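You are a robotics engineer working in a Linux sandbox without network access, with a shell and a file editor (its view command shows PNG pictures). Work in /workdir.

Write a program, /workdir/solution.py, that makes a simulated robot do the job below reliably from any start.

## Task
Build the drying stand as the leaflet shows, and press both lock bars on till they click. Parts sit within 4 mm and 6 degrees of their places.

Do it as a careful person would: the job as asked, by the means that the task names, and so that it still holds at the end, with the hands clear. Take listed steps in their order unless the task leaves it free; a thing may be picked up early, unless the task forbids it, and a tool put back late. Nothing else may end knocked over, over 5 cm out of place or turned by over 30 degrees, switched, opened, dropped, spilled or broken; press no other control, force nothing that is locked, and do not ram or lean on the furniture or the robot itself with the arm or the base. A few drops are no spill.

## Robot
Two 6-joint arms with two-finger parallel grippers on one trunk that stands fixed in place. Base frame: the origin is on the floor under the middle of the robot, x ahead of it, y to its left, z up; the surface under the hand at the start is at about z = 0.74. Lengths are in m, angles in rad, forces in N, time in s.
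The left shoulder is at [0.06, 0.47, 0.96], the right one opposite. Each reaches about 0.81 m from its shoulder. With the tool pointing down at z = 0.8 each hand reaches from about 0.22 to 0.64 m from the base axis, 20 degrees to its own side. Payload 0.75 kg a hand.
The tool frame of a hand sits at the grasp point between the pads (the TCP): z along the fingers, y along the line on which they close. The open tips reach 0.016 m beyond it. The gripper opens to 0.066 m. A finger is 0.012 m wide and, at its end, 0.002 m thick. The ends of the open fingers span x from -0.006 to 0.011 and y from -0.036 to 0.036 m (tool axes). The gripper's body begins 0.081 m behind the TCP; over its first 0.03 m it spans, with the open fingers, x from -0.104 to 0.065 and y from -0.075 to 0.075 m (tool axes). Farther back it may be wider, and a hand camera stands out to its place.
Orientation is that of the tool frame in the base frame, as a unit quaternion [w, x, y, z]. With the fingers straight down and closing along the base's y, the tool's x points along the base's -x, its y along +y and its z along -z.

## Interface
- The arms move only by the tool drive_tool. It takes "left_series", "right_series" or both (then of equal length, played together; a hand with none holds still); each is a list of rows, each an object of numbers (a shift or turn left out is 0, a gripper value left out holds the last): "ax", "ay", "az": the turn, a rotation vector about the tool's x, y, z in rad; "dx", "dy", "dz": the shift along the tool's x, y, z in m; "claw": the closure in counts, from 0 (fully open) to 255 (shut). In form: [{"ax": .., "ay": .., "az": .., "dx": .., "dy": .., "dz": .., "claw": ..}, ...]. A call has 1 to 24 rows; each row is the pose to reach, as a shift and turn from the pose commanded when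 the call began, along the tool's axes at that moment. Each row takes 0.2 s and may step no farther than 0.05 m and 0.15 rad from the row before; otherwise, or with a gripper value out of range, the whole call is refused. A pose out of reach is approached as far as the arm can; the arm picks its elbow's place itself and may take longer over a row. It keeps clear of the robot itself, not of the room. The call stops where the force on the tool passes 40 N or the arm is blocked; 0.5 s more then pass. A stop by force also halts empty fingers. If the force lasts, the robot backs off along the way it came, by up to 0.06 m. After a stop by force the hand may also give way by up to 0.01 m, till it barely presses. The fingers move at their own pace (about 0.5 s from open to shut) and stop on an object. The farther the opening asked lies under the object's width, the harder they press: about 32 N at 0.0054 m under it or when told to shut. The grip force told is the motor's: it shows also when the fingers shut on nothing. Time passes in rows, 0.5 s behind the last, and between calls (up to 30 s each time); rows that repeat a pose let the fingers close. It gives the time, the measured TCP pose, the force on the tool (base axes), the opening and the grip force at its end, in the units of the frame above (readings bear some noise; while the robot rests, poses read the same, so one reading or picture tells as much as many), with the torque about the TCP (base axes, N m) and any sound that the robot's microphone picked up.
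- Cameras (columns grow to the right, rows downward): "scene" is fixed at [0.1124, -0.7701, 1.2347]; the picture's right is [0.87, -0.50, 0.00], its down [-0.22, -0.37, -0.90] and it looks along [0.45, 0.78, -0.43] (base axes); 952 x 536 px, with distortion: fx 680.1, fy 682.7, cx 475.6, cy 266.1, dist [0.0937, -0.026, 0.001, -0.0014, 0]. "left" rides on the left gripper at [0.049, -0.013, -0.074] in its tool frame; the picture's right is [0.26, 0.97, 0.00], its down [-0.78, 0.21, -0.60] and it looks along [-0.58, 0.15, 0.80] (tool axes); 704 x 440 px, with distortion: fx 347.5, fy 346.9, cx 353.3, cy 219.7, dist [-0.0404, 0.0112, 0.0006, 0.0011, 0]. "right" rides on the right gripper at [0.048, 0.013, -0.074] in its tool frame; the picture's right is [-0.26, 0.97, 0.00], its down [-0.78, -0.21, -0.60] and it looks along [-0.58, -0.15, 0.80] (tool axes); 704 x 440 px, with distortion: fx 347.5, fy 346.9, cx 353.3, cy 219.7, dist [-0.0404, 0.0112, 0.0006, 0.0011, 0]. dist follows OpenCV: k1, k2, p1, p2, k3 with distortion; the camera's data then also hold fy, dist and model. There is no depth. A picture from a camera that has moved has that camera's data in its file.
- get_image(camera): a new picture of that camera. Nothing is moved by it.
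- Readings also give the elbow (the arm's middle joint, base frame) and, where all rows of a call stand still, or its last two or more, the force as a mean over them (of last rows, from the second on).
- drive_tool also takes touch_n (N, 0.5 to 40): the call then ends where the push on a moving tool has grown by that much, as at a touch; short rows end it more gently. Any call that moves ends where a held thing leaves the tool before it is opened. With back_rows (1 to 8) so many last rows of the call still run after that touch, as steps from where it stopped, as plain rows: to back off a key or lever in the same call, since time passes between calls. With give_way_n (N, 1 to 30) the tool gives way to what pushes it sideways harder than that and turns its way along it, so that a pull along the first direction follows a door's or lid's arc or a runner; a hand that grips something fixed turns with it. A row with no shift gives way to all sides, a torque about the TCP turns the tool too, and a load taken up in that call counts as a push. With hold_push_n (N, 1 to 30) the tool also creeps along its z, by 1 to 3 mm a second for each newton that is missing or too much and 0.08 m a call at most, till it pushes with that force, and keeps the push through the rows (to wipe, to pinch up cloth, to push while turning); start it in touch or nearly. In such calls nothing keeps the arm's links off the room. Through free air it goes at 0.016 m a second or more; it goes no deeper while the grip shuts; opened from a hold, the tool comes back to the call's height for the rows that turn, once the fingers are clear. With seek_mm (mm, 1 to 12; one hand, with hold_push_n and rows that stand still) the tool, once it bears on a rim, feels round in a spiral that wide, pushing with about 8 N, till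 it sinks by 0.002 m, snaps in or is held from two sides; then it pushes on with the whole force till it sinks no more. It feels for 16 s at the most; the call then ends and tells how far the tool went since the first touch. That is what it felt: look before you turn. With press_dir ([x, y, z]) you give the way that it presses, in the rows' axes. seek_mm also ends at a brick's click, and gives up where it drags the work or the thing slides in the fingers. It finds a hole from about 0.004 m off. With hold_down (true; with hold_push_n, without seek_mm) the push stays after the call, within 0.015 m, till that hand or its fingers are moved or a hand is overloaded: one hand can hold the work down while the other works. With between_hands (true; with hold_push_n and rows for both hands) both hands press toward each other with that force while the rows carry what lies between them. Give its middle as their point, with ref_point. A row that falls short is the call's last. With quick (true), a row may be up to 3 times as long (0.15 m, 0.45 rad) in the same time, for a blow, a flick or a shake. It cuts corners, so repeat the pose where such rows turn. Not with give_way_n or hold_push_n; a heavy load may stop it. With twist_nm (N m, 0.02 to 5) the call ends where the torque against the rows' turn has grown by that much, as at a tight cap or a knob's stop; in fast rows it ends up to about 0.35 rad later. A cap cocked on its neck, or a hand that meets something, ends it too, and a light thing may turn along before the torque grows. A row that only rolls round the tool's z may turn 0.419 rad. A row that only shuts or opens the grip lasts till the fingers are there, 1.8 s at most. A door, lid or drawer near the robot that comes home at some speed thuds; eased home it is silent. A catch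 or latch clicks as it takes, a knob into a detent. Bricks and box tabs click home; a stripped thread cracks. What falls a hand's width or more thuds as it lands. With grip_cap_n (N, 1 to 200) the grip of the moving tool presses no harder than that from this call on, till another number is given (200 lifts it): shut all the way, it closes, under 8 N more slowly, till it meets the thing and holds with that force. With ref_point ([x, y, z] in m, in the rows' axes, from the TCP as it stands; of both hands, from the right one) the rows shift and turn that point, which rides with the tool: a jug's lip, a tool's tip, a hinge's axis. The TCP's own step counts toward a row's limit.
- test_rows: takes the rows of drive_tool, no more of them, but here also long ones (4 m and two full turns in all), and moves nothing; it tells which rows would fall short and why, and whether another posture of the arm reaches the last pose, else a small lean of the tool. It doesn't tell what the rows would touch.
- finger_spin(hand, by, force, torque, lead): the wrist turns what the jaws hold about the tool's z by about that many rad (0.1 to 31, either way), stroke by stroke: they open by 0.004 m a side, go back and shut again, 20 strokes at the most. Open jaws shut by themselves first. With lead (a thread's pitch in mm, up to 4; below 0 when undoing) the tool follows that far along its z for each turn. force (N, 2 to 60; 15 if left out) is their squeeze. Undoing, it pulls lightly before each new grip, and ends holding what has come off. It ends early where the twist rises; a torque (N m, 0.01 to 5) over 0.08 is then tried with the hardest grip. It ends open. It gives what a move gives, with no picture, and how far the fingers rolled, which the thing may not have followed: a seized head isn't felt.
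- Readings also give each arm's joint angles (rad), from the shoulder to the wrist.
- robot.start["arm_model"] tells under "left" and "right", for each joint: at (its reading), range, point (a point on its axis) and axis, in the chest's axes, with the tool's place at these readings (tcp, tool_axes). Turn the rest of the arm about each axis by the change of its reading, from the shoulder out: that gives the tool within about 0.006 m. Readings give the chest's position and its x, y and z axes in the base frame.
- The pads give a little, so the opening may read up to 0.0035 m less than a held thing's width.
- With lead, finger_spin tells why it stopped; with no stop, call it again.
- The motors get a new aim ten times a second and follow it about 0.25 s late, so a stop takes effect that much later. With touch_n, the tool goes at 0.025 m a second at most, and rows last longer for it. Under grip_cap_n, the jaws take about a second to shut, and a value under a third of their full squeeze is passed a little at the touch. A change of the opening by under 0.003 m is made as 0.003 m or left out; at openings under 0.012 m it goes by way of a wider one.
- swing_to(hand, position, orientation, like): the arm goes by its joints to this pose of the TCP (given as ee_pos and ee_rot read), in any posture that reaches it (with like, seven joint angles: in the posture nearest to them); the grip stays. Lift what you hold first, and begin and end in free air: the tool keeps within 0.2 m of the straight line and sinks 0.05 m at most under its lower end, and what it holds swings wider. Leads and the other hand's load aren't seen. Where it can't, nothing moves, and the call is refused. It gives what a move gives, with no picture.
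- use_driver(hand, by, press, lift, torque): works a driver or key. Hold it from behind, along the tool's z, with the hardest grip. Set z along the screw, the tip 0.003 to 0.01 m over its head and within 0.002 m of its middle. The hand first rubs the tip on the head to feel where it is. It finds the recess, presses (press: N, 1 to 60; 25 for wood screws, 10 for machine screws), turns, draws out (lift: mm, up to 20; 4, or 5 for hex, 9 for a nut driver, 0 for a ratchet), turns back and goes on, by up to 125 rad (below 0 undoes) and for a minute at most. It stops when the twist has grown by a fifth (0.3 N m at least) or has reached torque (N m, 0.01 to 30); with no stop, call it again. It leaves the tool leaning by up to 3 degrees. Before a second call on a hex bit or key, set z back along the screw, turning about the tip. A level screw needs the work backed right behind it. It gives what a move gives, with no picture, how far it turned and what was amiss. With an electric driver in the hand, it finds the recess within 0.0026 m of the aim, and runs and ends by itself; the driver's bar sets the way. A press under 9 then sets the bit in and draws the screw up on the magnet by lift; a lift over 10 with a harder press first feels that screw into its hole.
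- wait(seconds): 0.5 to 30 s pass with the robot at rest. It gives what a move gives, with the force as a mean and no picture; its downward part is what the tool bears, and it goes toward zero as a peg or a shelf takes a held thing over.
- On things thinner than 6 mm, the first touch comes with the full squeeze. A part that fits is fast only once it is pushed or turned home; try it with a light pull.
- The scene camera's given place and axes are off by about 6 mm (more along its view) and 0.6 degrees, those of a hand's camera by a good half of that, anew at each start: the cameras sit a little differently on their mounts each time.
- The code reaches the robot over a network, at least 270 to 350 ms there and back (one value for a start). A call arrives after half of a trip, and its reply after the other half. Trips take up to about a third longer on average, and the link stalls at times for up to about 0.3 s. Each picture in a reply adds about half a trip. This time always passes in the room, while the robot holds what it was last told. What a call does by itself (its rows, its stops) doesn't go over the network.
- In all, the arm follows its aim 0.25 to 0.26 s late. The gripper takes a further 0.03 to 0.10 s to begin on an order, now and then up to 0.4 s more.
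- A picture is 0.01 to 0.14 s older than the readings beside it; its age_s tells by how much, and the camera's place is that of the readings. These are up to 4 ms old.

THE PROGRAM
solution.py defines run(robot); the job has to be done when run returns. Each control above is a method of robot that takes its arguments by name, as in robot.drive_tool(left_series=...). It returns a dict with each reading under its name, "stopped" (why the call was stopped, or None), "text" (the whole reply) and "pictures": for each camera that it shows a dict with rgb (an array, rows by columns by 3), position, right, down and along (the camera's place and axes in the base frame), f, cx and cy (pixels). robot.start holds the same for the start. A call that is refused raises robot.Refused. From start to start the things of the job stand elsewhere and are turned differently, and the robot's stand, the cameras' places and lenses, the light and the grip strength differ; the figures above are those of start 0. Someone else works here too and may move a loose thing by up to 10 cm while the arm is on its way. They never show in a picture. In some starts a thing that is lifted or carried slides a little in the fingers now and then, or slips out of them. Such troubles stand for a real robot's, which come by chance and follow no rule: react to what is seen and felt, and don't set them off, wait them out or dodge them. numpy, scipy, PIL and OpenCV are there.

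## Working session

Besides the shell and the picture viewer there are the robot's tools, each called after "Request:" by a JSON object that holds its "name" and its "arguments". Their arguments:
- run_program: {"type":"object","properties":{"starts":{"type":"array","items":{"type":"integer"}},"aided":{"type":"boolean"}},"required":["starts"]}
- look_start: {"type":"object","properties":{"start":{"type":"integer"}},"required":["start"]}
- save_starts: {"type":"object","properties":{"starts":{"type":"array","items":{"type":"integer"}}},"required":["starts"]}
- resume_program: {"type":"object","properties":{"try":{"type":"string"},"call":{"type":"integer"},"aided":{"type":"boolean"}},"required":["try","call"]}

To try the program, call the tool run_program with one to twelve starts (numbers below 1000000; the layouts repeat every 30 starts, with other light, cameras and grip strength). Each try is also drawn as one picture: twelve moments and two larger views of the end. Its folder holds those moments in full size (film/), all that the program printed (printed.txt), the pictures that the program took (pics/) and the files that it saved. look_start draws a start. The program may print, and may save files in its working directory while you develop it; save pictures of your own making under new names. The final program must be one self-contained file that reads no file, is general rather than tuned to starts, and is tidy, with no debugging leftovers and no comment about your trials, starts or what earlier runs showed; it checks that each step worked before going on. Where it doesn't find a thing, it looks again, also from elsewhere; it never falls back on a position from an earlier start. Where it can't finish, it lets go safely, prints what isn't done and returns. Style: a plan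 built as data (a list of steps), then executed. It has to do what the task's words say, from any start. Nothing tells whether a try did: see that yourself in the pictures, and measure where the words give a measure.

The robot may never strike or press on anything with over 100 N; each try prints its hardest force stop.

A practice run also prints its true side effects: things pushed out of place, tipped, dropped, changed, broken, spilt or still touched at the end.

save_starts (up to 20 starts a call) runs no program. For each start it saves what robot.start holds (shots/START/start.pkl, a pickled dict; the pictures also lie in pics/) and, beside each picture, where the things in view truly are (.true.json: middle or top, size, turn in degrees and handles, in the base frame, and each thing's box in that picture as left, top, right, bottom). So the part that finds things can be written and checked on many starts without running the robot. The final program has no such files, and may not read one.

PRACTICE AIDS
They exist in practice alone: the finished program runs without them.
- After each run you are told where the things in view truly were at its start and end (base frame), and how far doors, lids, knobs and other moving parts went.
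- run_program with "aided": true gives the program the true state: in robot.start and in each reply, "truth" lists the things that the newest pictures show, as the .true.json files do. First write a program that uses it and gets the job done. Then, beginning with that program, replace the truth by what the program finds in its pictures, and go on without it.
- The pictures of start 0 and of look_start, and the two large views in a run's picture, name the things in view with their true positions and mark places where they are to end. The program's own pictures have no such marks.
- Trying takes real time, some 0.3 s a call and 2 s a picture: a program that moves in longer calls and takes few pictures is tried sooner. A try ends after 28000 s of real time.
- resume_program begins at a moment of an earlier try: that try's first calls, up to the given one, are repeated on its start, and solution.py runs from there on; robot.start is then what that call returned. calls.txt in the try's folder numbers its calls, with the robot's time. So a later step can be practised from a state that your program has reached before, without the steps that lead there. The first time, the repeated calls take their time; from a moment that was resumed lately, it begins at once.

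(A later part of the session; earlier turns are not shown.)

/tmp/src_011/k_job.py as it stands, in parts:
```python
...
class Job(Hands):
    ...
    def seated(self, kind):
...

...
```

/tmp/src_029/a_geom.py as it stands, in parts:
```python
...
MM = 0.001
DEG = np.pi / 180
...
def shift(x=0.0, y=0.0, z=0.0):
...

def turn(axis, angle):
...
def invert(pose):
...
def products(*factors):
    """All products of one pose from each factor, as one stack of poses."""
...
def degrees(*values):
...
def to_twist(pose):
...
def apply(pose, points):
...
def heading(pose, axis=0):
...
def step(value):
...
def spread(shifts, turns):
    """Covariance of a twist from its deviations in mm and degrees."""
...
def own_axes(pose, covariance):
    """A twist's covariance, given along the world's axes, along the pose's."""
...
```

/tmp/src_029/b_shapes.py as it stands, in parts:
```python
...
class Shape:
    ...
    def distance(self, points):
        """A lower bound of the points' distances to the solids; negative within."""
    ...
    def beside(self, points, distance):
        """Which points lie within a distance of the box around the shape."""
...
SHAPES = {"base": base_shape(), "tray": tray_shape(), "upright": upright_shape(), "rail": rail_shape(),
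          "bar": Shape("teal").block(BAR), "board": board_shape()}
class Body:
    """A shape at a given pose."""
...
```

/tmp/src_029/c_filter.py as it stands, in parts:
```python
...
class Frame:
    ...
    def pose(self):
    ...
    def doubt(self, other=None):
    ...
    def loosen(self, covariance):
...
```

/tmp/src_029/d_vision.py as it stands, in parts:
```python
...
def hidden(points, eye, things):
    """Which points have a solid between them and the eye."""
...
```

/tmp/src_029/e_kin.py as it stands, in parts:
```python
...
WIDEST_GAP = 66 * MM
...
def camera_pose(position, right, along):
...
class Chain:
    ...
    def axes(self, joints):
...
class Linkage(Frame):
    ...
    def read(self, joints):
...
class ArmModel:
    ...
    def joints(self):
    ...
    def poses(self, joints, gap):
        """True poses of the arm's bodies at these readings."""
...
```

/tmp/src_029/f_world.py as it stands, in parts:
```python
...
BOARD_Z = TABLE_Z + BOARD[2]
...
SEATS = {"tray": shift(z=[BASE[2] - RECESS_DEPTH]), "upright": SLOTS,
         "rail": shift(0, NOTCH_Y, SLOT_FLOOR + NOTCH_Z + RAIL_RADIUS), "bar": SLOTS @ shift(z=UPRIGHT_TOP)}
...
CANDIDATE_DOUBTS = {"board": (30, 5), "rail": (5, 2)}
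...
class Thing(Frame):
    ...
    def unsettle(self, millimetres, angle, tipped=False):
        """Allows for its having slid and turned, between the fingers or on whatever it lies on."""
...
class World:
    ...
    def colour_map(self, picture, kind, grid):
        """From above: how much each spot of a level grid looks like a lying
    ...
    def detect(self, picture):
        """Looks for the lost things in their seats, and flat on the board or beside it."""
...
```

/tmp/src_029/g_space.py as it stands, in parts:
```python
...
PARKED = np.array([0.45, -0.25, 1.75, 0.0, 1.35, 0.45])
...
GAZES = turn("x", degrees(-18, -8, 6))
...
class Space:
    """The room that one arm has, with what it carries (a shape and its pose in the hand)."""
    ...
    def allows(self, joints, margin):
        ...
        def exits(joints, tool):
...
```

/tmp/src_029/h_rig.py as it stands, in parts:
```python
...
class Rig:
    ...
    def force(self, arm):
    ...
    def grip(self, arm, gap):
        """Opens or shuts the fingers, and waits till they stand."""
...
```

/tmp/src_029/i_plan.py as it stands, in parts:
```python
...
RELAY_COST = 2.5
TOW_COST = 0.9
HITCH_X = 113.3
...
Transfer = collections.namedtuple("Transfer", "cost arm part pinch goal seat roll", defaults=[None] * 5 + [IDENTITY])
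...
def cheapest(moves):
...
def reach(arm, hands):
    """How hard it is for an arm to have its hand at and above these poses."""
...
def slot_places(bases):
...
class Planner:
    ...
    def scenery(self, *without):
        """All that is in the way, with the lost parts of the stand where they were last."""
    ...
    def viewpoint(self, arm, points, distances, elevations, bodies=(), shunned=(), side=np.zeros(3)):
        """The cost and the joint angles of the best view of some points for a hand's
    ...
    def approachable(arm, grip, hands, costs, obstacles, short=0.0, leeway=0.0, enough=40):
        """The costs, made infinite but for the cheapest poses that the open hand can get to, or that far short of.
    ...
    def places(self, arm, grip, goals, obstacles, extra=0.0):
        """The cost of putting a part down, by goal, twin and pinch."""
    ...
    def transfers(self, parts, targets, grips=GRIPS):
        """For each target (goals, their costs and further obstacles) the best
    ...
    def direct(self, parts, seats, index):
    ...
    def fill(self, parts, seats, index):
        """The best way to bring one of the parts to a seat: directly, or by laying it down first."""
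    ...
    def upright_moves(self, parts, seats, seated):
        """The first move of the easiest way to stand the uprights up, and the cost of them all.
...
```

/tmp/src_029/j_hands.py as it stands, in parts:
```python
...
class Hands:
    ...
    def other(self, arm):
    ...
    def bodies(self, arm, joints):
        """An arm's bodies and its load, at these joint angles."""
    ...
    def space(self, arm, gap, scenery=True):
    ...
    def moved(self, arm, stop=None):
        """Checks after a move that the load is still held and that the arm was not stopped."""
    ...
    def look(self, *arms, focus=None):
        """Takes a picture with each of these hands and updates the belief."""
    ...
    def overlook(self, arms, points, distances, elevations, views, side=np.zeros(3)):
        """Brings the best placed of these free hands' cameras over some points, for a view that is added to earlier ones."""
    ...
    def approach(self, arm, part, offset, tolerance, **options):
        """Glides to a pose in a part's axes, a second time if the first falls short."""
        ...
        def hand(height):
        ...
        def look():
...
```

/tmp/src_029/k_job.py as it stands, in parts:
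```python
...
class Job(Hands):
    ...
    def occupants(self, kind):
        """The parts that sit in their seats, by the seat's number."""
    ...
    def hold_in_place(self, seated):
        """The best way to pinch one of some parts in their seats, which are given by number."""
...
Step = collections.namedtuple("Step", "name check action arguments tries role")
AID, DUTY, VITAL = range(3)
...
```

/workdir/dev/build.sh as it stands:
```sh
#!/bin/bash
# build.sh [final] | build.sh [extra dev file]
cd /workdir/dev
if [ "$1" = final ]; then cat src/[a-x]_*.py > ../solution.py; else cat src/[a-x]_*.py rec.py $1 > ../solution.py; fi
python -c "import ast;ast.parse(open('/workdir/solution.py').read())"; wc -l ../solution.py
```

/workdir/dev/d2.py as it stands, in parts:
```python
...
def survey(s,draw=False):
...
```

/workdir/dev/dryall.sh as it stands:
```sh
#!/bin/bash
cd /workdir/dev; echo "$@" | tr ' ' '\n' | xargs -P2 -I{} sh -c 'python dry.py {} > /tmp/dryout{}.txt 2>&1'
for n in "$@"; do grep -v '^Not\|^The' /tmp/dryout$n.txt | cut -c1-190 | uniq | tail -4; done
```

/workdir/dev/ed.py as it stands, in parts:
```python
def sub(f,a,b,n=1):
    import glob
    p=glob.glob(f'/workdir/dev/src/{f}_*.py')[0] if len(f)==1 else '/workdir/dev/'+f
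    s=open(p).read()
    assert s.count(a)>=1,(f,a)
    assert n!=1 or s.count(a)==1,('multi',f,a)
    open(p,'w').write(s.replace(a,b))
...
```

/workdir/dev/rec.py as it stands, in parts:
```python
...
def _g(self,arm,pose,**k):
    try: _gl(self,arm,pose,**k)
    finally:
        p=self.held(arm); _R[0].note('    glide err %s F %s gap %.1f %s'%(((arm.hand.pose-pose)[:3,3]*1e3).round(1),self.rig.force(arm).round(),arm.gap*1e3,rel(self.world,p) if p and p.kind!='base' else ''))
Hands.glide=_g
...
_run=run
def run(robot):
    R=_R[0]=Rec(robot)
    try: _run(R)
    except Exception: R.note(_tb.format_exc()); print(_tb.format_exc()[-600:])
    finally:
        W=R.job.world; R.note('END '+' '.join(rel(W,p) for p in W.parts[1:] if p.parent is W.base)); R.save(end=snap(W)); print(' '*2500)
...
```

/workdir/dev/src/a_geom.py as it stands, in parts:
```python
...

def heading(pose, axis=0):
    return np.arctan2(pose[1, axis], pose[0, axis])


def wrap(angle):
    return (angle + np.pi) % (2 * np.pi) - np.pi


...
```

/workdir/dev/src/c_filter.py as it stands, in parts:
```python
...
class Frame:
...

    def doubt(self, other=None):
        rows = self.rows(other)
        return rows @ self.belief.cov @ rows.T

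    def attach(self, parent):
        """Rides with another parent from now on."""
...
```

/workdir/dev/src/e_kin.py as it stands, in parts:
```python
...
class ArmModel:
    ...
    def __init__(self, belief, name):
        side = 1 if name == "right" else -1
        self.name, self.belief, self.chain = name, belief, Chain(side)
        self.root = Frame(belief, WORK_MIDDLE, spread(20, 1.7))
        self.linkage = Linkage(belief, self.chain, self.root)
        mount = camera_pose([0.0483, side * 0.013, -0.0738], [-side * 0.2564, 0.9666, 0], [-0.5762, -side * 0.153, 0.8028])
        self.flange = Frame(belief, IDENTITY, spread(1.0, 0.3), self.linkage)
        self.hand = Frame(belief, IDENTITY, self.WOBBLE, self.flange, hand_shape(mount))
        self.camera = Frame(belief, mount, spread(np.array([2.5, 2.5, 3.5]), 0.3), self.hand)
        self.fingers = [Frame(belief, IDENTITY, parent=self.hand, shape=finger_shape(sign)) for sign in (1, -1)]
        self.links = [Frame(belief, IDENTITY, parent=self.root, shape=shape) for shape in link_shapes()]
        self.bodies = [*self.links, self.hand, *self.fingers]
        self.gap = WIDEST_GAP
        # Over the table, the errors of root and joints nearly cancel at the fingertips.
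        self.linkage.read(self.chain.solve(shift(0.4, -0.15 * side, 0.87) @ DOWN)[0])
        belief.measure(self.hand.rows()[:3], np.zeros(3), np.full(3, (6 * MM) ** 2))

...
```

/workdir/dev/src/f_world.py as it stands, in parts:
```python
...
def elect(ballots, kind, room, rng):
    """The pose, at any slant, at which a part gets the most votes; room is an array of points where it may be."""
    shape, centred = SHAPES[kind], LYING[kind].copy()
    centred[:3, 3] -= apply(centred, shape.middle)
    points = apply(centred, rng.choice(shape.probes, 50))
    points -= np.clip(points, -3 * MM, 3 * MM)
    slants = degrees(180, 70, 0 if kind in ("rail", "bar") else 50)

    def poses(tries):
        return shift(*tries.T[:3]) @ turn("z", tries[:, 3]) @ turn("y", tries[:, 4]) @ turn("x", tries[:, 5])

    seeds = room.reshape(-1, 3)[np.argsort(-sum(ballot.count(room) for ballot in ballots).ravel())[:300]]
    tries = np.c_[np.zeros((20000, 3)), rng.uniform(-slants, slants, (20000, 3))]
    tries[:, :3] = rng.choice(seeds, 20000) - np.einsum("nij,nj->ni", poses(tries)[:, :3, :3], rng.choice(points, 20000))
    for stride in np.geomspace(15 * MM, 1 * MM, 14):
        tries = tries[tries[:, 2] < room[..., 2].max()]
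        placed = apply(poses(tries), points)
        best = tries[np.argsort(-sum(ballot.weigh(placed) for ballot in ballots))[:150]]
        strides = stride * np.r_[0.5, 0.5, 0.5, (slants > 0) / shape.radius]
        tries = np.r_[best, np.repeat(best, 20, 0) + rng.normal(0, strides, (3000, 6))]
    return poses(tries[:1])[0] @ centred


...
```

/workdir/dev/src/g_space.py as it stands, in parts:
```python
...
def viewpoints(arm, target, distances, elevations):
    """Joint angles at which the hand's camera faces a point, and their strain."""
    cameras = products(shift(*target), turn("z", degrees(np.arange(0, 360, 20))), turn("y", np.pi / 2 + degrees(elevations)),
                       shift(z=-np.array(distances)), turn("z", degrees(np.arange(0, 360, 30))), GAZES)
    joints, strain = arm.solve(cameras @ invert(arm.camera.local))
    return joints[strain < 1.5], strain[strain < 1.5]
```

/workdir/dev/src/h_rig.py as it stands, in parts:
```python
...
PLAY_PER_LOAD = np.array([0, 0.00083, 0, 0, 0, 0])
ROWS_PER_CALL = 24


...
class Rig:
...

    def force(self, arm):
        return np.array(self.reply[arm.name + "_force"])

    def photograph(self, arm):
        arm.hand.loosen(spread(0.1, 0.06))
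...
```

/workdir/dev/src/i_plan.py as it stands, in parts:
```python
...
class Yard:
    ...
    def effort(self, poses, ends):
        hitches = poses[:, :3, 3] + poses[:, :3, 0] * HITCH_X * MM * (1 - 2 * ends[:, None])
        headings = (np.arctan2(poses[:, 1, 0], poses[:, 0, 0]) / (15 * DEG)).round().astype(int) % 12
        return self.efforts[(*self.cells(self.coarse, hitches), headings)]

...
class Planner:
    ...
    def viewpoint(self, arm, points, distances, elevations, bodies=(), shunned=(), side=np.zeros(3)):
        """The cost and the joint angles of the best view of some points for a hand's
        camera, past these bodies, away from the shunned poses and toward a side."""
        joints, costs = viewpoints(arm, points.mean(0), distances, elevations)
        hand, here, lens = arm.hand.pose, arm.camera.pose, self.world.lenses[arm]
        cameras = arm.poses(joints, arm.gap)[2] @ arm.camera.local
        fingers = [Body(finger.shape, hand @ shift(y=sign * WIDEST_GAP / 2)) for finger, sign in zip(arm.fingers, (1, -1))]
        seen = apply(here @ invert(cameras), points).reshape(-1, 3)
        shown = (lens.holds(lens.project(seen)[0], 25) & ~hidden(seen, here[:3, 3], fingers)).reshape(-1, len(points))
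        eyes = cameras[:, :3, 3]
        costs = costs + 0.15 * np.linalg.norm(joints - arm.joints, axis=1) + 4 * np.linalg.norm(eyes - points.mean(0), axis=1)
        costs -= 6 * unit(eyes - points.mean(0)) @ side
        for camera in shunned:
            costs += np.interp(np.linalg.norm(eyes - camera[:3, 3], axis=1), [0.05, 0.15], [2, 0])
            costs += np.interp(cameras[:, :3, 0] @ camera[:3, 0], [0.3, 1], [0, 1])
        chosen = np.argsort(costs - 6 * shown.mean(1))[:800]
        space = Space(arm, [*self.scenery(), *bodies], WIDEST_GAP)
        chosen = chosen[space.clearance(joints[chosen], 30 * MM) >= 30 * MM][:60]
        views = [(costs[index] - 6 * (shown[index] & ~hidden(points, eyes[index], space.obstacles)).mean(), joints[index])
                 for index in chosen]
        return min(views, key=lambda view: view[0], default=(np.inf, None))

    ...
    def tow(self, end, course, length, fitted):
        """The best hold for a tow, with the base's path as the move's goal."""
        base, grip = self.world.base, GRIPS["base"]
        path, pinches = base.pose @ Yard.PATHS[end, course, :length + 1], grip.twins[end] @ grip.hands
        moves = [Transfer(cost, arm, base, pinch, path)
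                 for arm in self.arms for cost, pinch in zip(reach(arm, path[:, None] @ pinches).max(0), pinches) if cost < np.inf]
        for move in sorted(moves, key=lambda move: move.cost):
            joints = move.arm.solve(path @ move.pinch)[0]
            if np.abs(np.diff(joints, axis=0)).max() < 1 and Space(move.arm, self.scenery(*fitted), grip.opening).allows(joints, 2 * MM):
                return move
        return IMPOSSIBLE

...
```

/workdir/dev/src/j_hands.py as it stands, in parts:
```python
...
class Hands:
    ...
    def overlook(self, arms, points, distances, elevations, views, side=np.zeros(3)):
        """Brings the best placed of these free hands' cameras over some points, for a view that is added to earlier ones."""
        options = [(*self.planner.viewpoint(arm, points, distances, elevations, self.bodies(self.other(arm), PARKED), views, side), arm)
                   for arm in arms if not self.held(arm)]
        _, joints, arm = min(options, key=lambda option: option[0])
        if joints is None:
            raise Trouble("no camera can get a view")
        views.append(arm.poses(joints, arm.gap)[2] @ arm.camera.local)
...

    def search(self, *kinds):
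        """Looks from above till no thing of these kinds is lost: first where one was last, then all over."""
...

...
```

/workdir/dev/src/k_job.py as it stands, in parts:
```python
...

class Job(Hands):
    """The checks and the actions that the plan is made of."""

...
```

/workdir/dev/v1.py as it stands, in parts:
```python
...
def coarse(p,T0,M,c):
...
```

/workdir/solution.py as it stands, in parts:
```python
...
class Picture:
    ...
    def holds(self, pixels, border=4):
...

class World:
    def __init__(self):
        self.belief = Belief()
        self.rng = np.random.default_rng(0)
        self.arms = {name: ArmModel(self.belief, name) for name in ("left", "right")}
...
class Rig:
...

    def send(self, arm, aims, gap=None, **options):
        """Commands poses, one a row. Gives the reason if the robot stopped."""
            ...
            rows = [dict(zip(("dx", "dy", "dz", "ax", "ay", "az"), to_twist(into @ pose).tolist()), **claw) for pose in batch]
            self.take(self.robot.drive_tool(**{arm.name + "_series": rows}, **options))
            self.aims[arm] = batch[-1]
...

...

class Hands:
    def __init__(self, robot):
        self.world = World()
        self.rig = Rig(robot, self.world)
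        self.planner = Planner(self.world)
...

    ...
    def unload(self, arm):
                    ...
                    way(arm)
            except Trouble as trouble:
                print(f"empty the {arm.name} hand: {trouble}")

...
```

```bash
cd /workdir/dev && cat ed.py; python - <<'E'
import glob
def line(f,n,new):
    EDITS.setdefault(f,{})[n]=new
EDITS={}
line('a',82,'''        moved = rows[:, :3] @ np.transpose(points) + rows[:, 3:]
        return moved.reshape(*pose.shape[:-2], 3, len(points)).swapaxes(-1, -2)''')
line('d',26,'''        least_tint = np.interp(green, [90, 170], [0.27, 0.14]).astype(np.float32)
        teal = step(((green - red) / (green + 15) - least_tint) / 0.025)''')
line('e',118,'''        mount = camera_pose([0.0483, side * 0.013, -0.0738], [-side * 0.2564, 0.9666, 0],
                            [-0.5762, -side * 0.153, 0.8028])''')
line('f',75,'''        unexplained = 1 - cv2.dilate(explained.astype(np.float32), np.ones((5, 5)))
        self.votes = cv2.GaussianBlur(np.minimum(votes, unexplained), (0, 0), 0.8)''')
line('f',100,'''    tries[:, :3] = rng.choice(seeds, 20000)
    tries[:, :3] -= np.einsum("nij,nj->ni", poses(tries)[:, :3, :3], rng.choice(points, 20000))''')
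line('f',135,'''            doubt = spread(millimetres * np.array([1, 1, rise]), angle * np.array([rise, rise, 1]))
            self.loosen(own_axes(self.pose, doubt))''')
line('f',264,'''            searches = [(10, 5, False, 2), (30, 8, False, 3), (8, 6, thing.kind in SEATS, 3)]
            for millimetres, angle, tipped, flanks in searches:''')
line('f',332,'''        found = np.concatenate([np.ones(20), *(each.found for each in sightings if each.thing is not self.board)])''')
line('f',384,'''        spots = (self.colour_map(picture, "board", grid) > 0.4).astype(np.uint8)
        spots = cv2.morphologyEx(spots, cv2.MORPH_OPEN, np.ones((3, 3)))''')
line('f',428,'''        doubts = (1.5, 1) if parent else (3, 2) if tipped else CANDIDATE_DOUBTS.get(thing.kind, (10, 5))
        thing.unsettle(*doubts, tipped)''')
line('f',432,'''        refuted = any(phantom.shape.distance(apply(invert(phantom.pose), middle))[0] < 5 * MM''')
line('f',433,'''                      for phantom in self.phantoms if phantom.shape is thing.shape)''')
line('f',458,'''        """Looks for a lost part that lies on others or leans against them, by this picture and earlier ballots."""''')
line('g',15,'''    middles = apply(into, apply(poses, shape.middle[None])[:, 0])
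    near = np.flatnonzero(other.beside(middles, shape.radius + slack + limit))''')
line('g',40,'''        shapes = [body.shape for body in self.arm.bodies]
        movers = list(zip(shapes, self.arm.poses(np.atleast_2d(joints), self.gap)))[1:]''')
line('g',72,'''        pairs = itertools.product(exits(start, tools[0]), exits(goal, tools[1]))
        ways = [np.array([start, *vias, goal]) for vias in pairs]''')
line('g',82,'''    cameras = products(shift(*target), turn("z", degrees(np.arange(0, 360, 20))),
                       turn("y", np.pi / 2 + degrees(elevations)), shift(z=-np.array(distances)),''')
line('g',83,'''                       turn("z", degrees(np.arange(0, 360, 30))), GAZES)''')
line('h',77,'''            rows = [dict(zip(ROW_KEYS, to_twist(into @ pose).tolist()), **claw) for pose in batch]''')
line('i',28,'''        rises = (width / 2 + 2) * MM * np.abs(np.sin(degrees(rolls)))
        self.rolls = pivot @ shift(z=rises) @ turn("x", degrees(rolls)) @ invert(pivot)''')
line('i',98,'''    """The same by the arm's stretch and the trunk alone, for poses of the base and of the hand in the base's axes."""''')
line('i',132,'''        headings = turn("z", degrees(np.arange(0, 180, 15)))
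        hitches = products(shift(*self.coarse.reshape(-1, 3).T), headings, shift(-HITCH_X * MM))''')
line('i',161,'''            costs = TOW_COST + 0.3 * efforts + 0.02 * length
            columns.append((poses[free], costs, np.c_[ways, np.full(len(ways), length)]))''')
line('i',170,'''            poses, origins = np.r_[poses, reached], np.r_[origins, origins[before]]
            costs = np.r_[costs, costs[before] + extra]''')
line('i',172,'''            cells = (slot_places(poses[order]) / (20 * MM)).round() @ 100.0 ** np.arange(4)
            kept = order[np.unique(cells, return_index=True)[1]]''')
line('i',175,'''        costs = costs + np.interp(rooms, [6 * MM, 30 * MM], [2.5, 0])
        return poses, costs + np.interp(overhangs, [0, 20 * MM, 40 * MM], [0, 1, 5]), origins''')
line('i',210,'''        fingers = [Body(finger.shape, hand @ shift(y=sign * WIDEST_GAP / 2))
                   for finger, sign in zip(arm.fingers, (1, -1))]''')
line('i',214,'''        costs += 0.15 * np.linalg.norm(joints - arm.joints, axis=1)
        costs += 4 * np.linalg.norm(eyes - points.mean(0), axis=1)''')
line('i',222,'''        shares = [(shown[index] & ~hidden(points, eyes[index], space.obstacles)).mean() for index in chosen]''')
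line('i',223,'''        views = zip(costs[chosen] - 6 * np.array(shares), joints[chosen])''')
line('i',246,'''            away = np.abs(apply(hands - miss, [(0, 0, 0), (0.02, 0, -0.05)])).max((-1, -2))
            costs += np.interp(away, [10 * MM, 40 * MM], [1, 0])''')
line('i',284,'''        costs = np.interp(rooms, np.array([6, 12, 30]) * MM, [2, 0.6, 0]) + 15 * (poses[:, 2, 3] - BOARD_Z)
        return poses[chosen], costs[chosen]''')
line('i',315,'''        targets = [(seats[[index]], 0.0, bodies) for index, bodies in zip(free * 2, [[]] * len(free) + rest)]
        moves = self.transfers(parts, targets)''')
line('i',317,'''        if moves[choice].cost > RELAY_COST:
            return self.fill(parts, seats, free[choice])
        return moves[choice]._replace(seat=free[choice])''')
line('i',328,'''                others = [other for other in parts if other is not part]
                rest = planner.upright_moves(others, seats, {index: standing})[1]''')
line('i',343,'''        stand = [Body(SHAPES["base"], base)]
        stand += [Body(SHAPES[each], base @ seat) for each in earlier for seat in SEATS[each]]''')
line('i',380,'''        moves = [Transfer(cost, arm, base, pinch, path) for arm in self.arms''')
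line('i',381,'''                 for cost, pinch in zip(reach(arm, path[:, None] @ pinches).max(0), pinches) if cost < np.inf]''')
line('i',384,'''            smooth = np.abs(np.diff(joints, axis=0)).max() < 1
            if smooth and Space(move.arm, self.scenery(*fitted), grip.opening).allows(joints, 2 * MM):''')
line('i',417,'''            away = np.abs(places - places[index]).max(1)
            hopes += np.interp(away, [25 * MM, 70 * MM], [0.3 * letdown, 0], left=np.inf)''')
line('j',14,'''    shares = np.linspace(-1, 1, 6)
    return np.array([(x + i * half_x, y + j * half_y, 30 * MM) for i in shares for j in shares])''')
line('j',89,'''        """Brings the best placed of these free hands' cameras over some points, for a view unlike the earlier ones."""''')
line('j',90,'''        options = [(*self.planner.viewpoint(arm, points, distances, elevations, self.bodies(self.other(arm), PARKED),
                                            views, side), arm)''')
line('j',106,'''                world.detect(self.survey(points, [0.45, 0.52], self.views["board"]))''')
line('j',113,'''                picture = self.survey(points, [0.28, 0.35, 0.42], self.views[area])''')
line('j',237,'''        raised = shift(z=2 * MM) @ hands
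        costs = self.planner.approachable(arm, grip, raised, costs, self.planner.scenery(), leeway=3 * MM)''')
line('j',350,'''        centred = shift(-(into @ move.part.pose)[0, 3], 0, 1 * MM) @ into @ arm.hand.pose
        self.approach(arm, base, centred, 1 * MM, stride=2 * MM)''')
line('k',98,'''        if loose[0].parent and kind in COVERED_BY and self.occupants(COVERED_BY[kind]):''')
line('k',129,'''        base = self.world.base.pose
        move = cheapest([self.planner.direct([part], base @ SEATS[part.kind], index) for index, part in seated.items()])''')
line('k',143,'''        bars = {index: bar for index, bar in self.occupants("bar").items() if index not in self.locked}
        move = self.hold_in_place(bars)''')
line('k',184,'''    Step("learn the right arm's errors", Job.is_calibrated, Job.calibrate, ("right",), 20, AID),
    Step("learn the left arm's errors", Job.is_calibrated, Job.calibrate, ("left",), 20, AID),''')
line('k',188,'''    Step("bring the base within reach", Job.is_arranged, Job.arrange, ("upright", "rail", "bar"), 10, AID),''')
line('k',189,'''    Step("stand the first upright in a slot", Job.has_fitted, Job.fit, ("upright", 1), 14, VITAL),
    Step("stand the second upright in a slot", Job.has_fitted, Job.fit, ("upright", 2), 14, VITAL),''')
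line('k',191,'\n'.join(f'''    Step("lay the {w} rail into notches", Job.has_fitted, Job.fit, ("rail", {n}), 14, VITAL),''' for n,w in enumerate(['first','second','third','fourth'],1)))
line('k',193,'\n'.join(f'''    Step("set the {w} lock bar on its pegs", Job.has_fitted, Job.fit, ("bar", {n}), 14, VITAL),''' for n,w in enumerate(['first','second'],1)))
for f,e in EDITS.items():
    p=glob.glob(f'src/{f}_*.py')[0]; L=open(p).read().split('\n')
    for n,new in e.items():
        if len(L[n-1])<=120: print('short',f,n,L[n-1])
        L[n-1]=new
    open(p,'w').write('\n'.join(L))
from ed import *
sub('h','''ROWS_PER_CALL = 24
''','''ROW_KEYS = ("dx", "dy", "dz", "ax", "ay", "az")
ROWS_PER_CALL = 24
''')
sub('h','''    def force(self, arm):
        return np.array(self.reply[arm.name + "_force"])

''','')
sub('a','''def heading(pose, axis=0):
    return np.arctan2(pose[1, axis], pose[0, axis])


def wrap(angle):
    return (angle + np.pi) % (2 * np.pi) - np.pi
''','''def heading(pose):
    return np.arctan2(pose[..., 1, 0], pose[..., 0, 0])
''')
sub('i','(np.arctan2(poses[:, 1, 0], poses[:, 0, 0]) / (15 * DEG))','(heading(poses) / (15 * DEG))')
sub('c','''    def doubt(self, other=None):
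        rows = self.rows(other)
        return rows @ self.belief.cov @ rows.T

''','')
sub('j','''    def search(self, *kinds):''','''    def survey(self, points, distances, views):
        """A new picture of some points from above."""
        pictures, _ = self.look(self.overlook(self.arms, points, distances, [62, 74, 85], views))
        return pictures[0]

    def search(self, *kinds):''')
sub('k','''class Job(Hands):''','''COVERED_BY = {"upright": "rail", "rail": "bar"}


class Job(Hands):''')
E
sed -i 's/self\.rig\.force(arm)/np.array(self.rig.reply[arm.name+"_force"])/' rec.py; awk 'length>120 {print FILENAME":"FNR":"$0}' src/*.py; grep -n "rig.force\|doubt(\|[^n_]wrap(" *.py | cut -c1-100; ./build.sh && timeout 560 ./dryall.sh 2 4 2>&1 | tail
```

```text
def sub(f,a,b,n=1):
    import glob
    p=glob.glob(f'/workdir/dev/src/{f}_*.py')[0] if len(f)==1 else '/workdir/dev/'+f
    s=open(p).read()
    assert s.count(a)>=1,(f,a)
    assert n!=1 or s.count(a)==1,('multi',f,a)
    open(p,'w').write(s.replace(a,b))
def cut(f,a,b,new):
    "replace from marker a up to (not including) marker b"
    import glob
    p=glob.glob(f'/workdir/dev/src/{f}_*.py')[0]
    s=open(p).read(); assert s.count(a)==1,(f,a,s.count(a))
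    i=s.index(a); j=s.index(b,i+1) if b else len(s)
    open(p,'w').write(s[:i]+new+s[j:])
short f 433                       for phantom in self.phantoms)
short g 83                        shift(z=-np.array(distances)), turn("z", degrees(np.arange(0, 360, 30))), GAZES)
short i 223                  for index in chosen]
short i 380         moves = [Transfer(cost, arm, base, pinch, path)
c1.py:17:        out.append((cam.pose,cam.doubt())); Ts[i]=cam.pose
hb.py:20:                print(nm,'c%d'%c,q,'gap %.0f'%(a.gap*1e3),'F %.0f'%np.linalg.norm(rig.force
hist.py:6:    print('L%d'%L,''.join(x[0] for x in l['arms']),rel(W,p) if i else '','H' if p.holder e
inn.py:10:            A=invert(W.board.pose)@a.hand.pose; C=a.hand.doubt(W.board); restore(W,L['afte
kin0.py:16:def wrap(a): return (a+np.pi)%(2*np.pi)-np.pi
kin0.py:26:    for q in (np.array([s*az,q1,q2,s*r1,p,s*r2]),np.array([s*az,q1,q2,s*wrap(r1+np.pi),-p
rl3.py:12:        print('  c%d %s rows %d'%(c,n,len(kw.get(arm.name+'_series',[]))),rel(W,p),'gap %.
2710 ../solution.py
2 cpu 19 MB 301 robot 608 (0.483 -0.040 -90) r:tra0.6 r:upr0.6 r:upr2.5 > l:upr0.6 l:rai1.5 l:rai1.0 l:rai0.8 l:rai0.6 l:bar1.1 r:bar0.5 r:bar0.1 l:bar0.4
4 cpu 20 MB 302 robot 589 (0.533 0.060 -90) l:tra1.5 r:upr0.9 r:upr3.0 > l:upr0.9 l:rai1.1 l:rai0.7 l:rai0.5 l:rai0.3 r:bar1.4 l:bar0.5 l:bar0.1 r:bar1.1
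```

```bash
cd /workdir/dev && python - <<'E'
from ed import *
sub('k','''        except Trouble as trouble:
            print(f"{current.name}''','''        except (Trouble, robot.Refused) as trouble:
            print(f"{current.name}''')
sub('f','''class World:
''','''class World:
    """What is believed of the arms, the board and the parts, and how pictures change that."""

''')
sub('j','''class Hands:
''','''class Hands:
    """What the two hands can do; each skill raises Trouble where it sees or feels that it has failed."""

''')
sub('h','''    def send(self, arm, aims, gap=None, **options):''','''    def send(self, arm, aims, gap=None):''')
sub('h','''{arm.name + "_series": rows}, **options))''','''{arm.name + "_series": rows}))''')
sub('k','''def run(robot):
''','''def run(robot):
    """Works through the plan, going back to any step whose check no longer holds."""
''')
E
grep -n "\.send(" src/* rec.py inj.py dry.py | cut -c1-150; ./build.sh && timeout 560 ./dryall.sh 2 6 2>&1 | tail; ./build.sh final; cp -r src /tmp/src_030; cp ../solution.py /tmp/solution_030_final.py; sed -n '/^# A step is tried/,$p' ../solution.py
```

```text
src/h_rig.py:92:        return self.send(arm, aims + [aims[-1], self.aim_for(arm, path[-1], 0.0, push)], gap)
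src/h_rig.py:109:            self.send(arm, [self.aims[arm]] * 2, gap)
2715 ../solution.py
2 cpu 20 MB 304 robot 608 (0.483 -0.040 -90) r:tra0.6 r:upr0.6 r:upr2.5 > l:upr0.6 l:rai1.5 l:rai1.0 l:rai0.8 l:rai0.6 l:bar1.1 r:bar0.5 r:bar0.1 l:bar0.4
6 cpu 33 MB 283 robot 603 (0.349 -0.029 177) r:tra2.5 r:bas8.5 r:upr0.6 r:upr2.0 > r:upr0.6 l:rai0.5 l:rai0.4 l:rai0.2 l:rai0.2 r:bar2.3 r:bar1.0 l:bar-0.0 r:bar0.3
2612 ../solution.py
# A step is tried till its check holds. An aid only makes the rest easier; a duty is
# part of the job; where a vital step fails, only the last step follows.
Step = collections.namedtuple("Step", "name check action arguments tries role")
AID, DUTY, VITAL = range(3)

PLAN = [
    Step("start afresh if the pictures belie what is believed", Job.is_sound, Job.start_afresh, (), 4, AID),
    Step("find the base", Job.has_found, Job.find, ("board", "base"), 10, VITAL),
    Step("learn the right arm's errors", Job.is_calibrated, Job.calibrate, ("right",), 20, AID),
    Step("learn the left arm's errors", Job.is_calibrated, Job.calibrate, ("left",), 20, AID),
    Step("find all parts", Job.has_found, Job.find, tuple(KIT), 4, AID),
    Step("bring the base's recess within reach", Job.is_arranged, Job.arrange, ("tray",), 4, AID),
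    Step("lay the tray into the base", Job.has_fitted, Job.fit, ("tray", 1), 14, VITAL),
    Step("bring the base within reach", Job.is_arranged, Job.arrange, ("upright", "rail", "bar"), 10, AID),
    Step("stand the first upright in a slot", Job.has_fitted, Job.fit, ("upright", 1), 14, VITAL),
    Step("stand the second upright in a slot", Job.has_fitted, Job.fit, ("upright", 2), 14, VITAL),
    Step("keep the laid rails centred", Job.is_centred, Job.centre, (), 8, DUTY),
    Step("lay the first rail into notches", Job.has_fitted, Job.fit, ("rail", 1), 14, VITAL),
    Step("lay the second rail into notches", Job.has_fitted, Job.fit, ("rail", 2), 14, VITAL),
    Step("lay the third rail into notches", Job.has_fitted, Job.fit, ("rail", 3), 14, VITAL),
    Step("lay the fourth rail into notches", Job.has_fitted, Job.fit, ("rail", 4), 14, VITAL),
    Step("look the rails over", Job.were_rails_inspected, Job.inspect, (), 3, AID),
    Step("set the first lock bar on its pegs", Job.has_fitted, Job.fit, ("bar", 1), 14, VITAL),
    Step("set the second lock bar on its pegs", Job.has_fitted, Job.fit, ("bar", 2), 14, VITAL),
    Step("press both lock bars till they click", Job.has_locked, Job.lock, (2,), 5, DUTY),
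    Step("look the stand over", Job.is_inspected, Job.inspect, (), 4, DUTY),
    Step("take the hands clear", Job.is_clear, Job.clear, (), 4, DUTY),
]


def next_step(job, tries):
    """The first step that is not done and may still be tried."""
    blocked = False
    for each in PLAN:
        if not each.check(job, *each.arguments):
            if tries[each] < each.tries and (not blocked or each is PLAN[-1]):
                return each
            blocked |= each.role == VITAL
    return None


def run(robot):
    """Works through the plan, going back to any step whose check no longer holds."""
    job, tries = Job(robot), collections.Counter()
    while current := next_step(job, tries):
        tries[current] += 1
        try:
            job.recover()
            current.action(job, *current.arguments)
        except (Trouble, robot.Refused) as trouble:
            print(f"{current.name}: {trouble}")
    undone = [each.name for each in PLAN if each.role != AID and not each.check(job, *each.arguments)]
    print("Not done: " + "; ".join(undone) if undone else "The stand is built, and both lock bars have clicked.")
```

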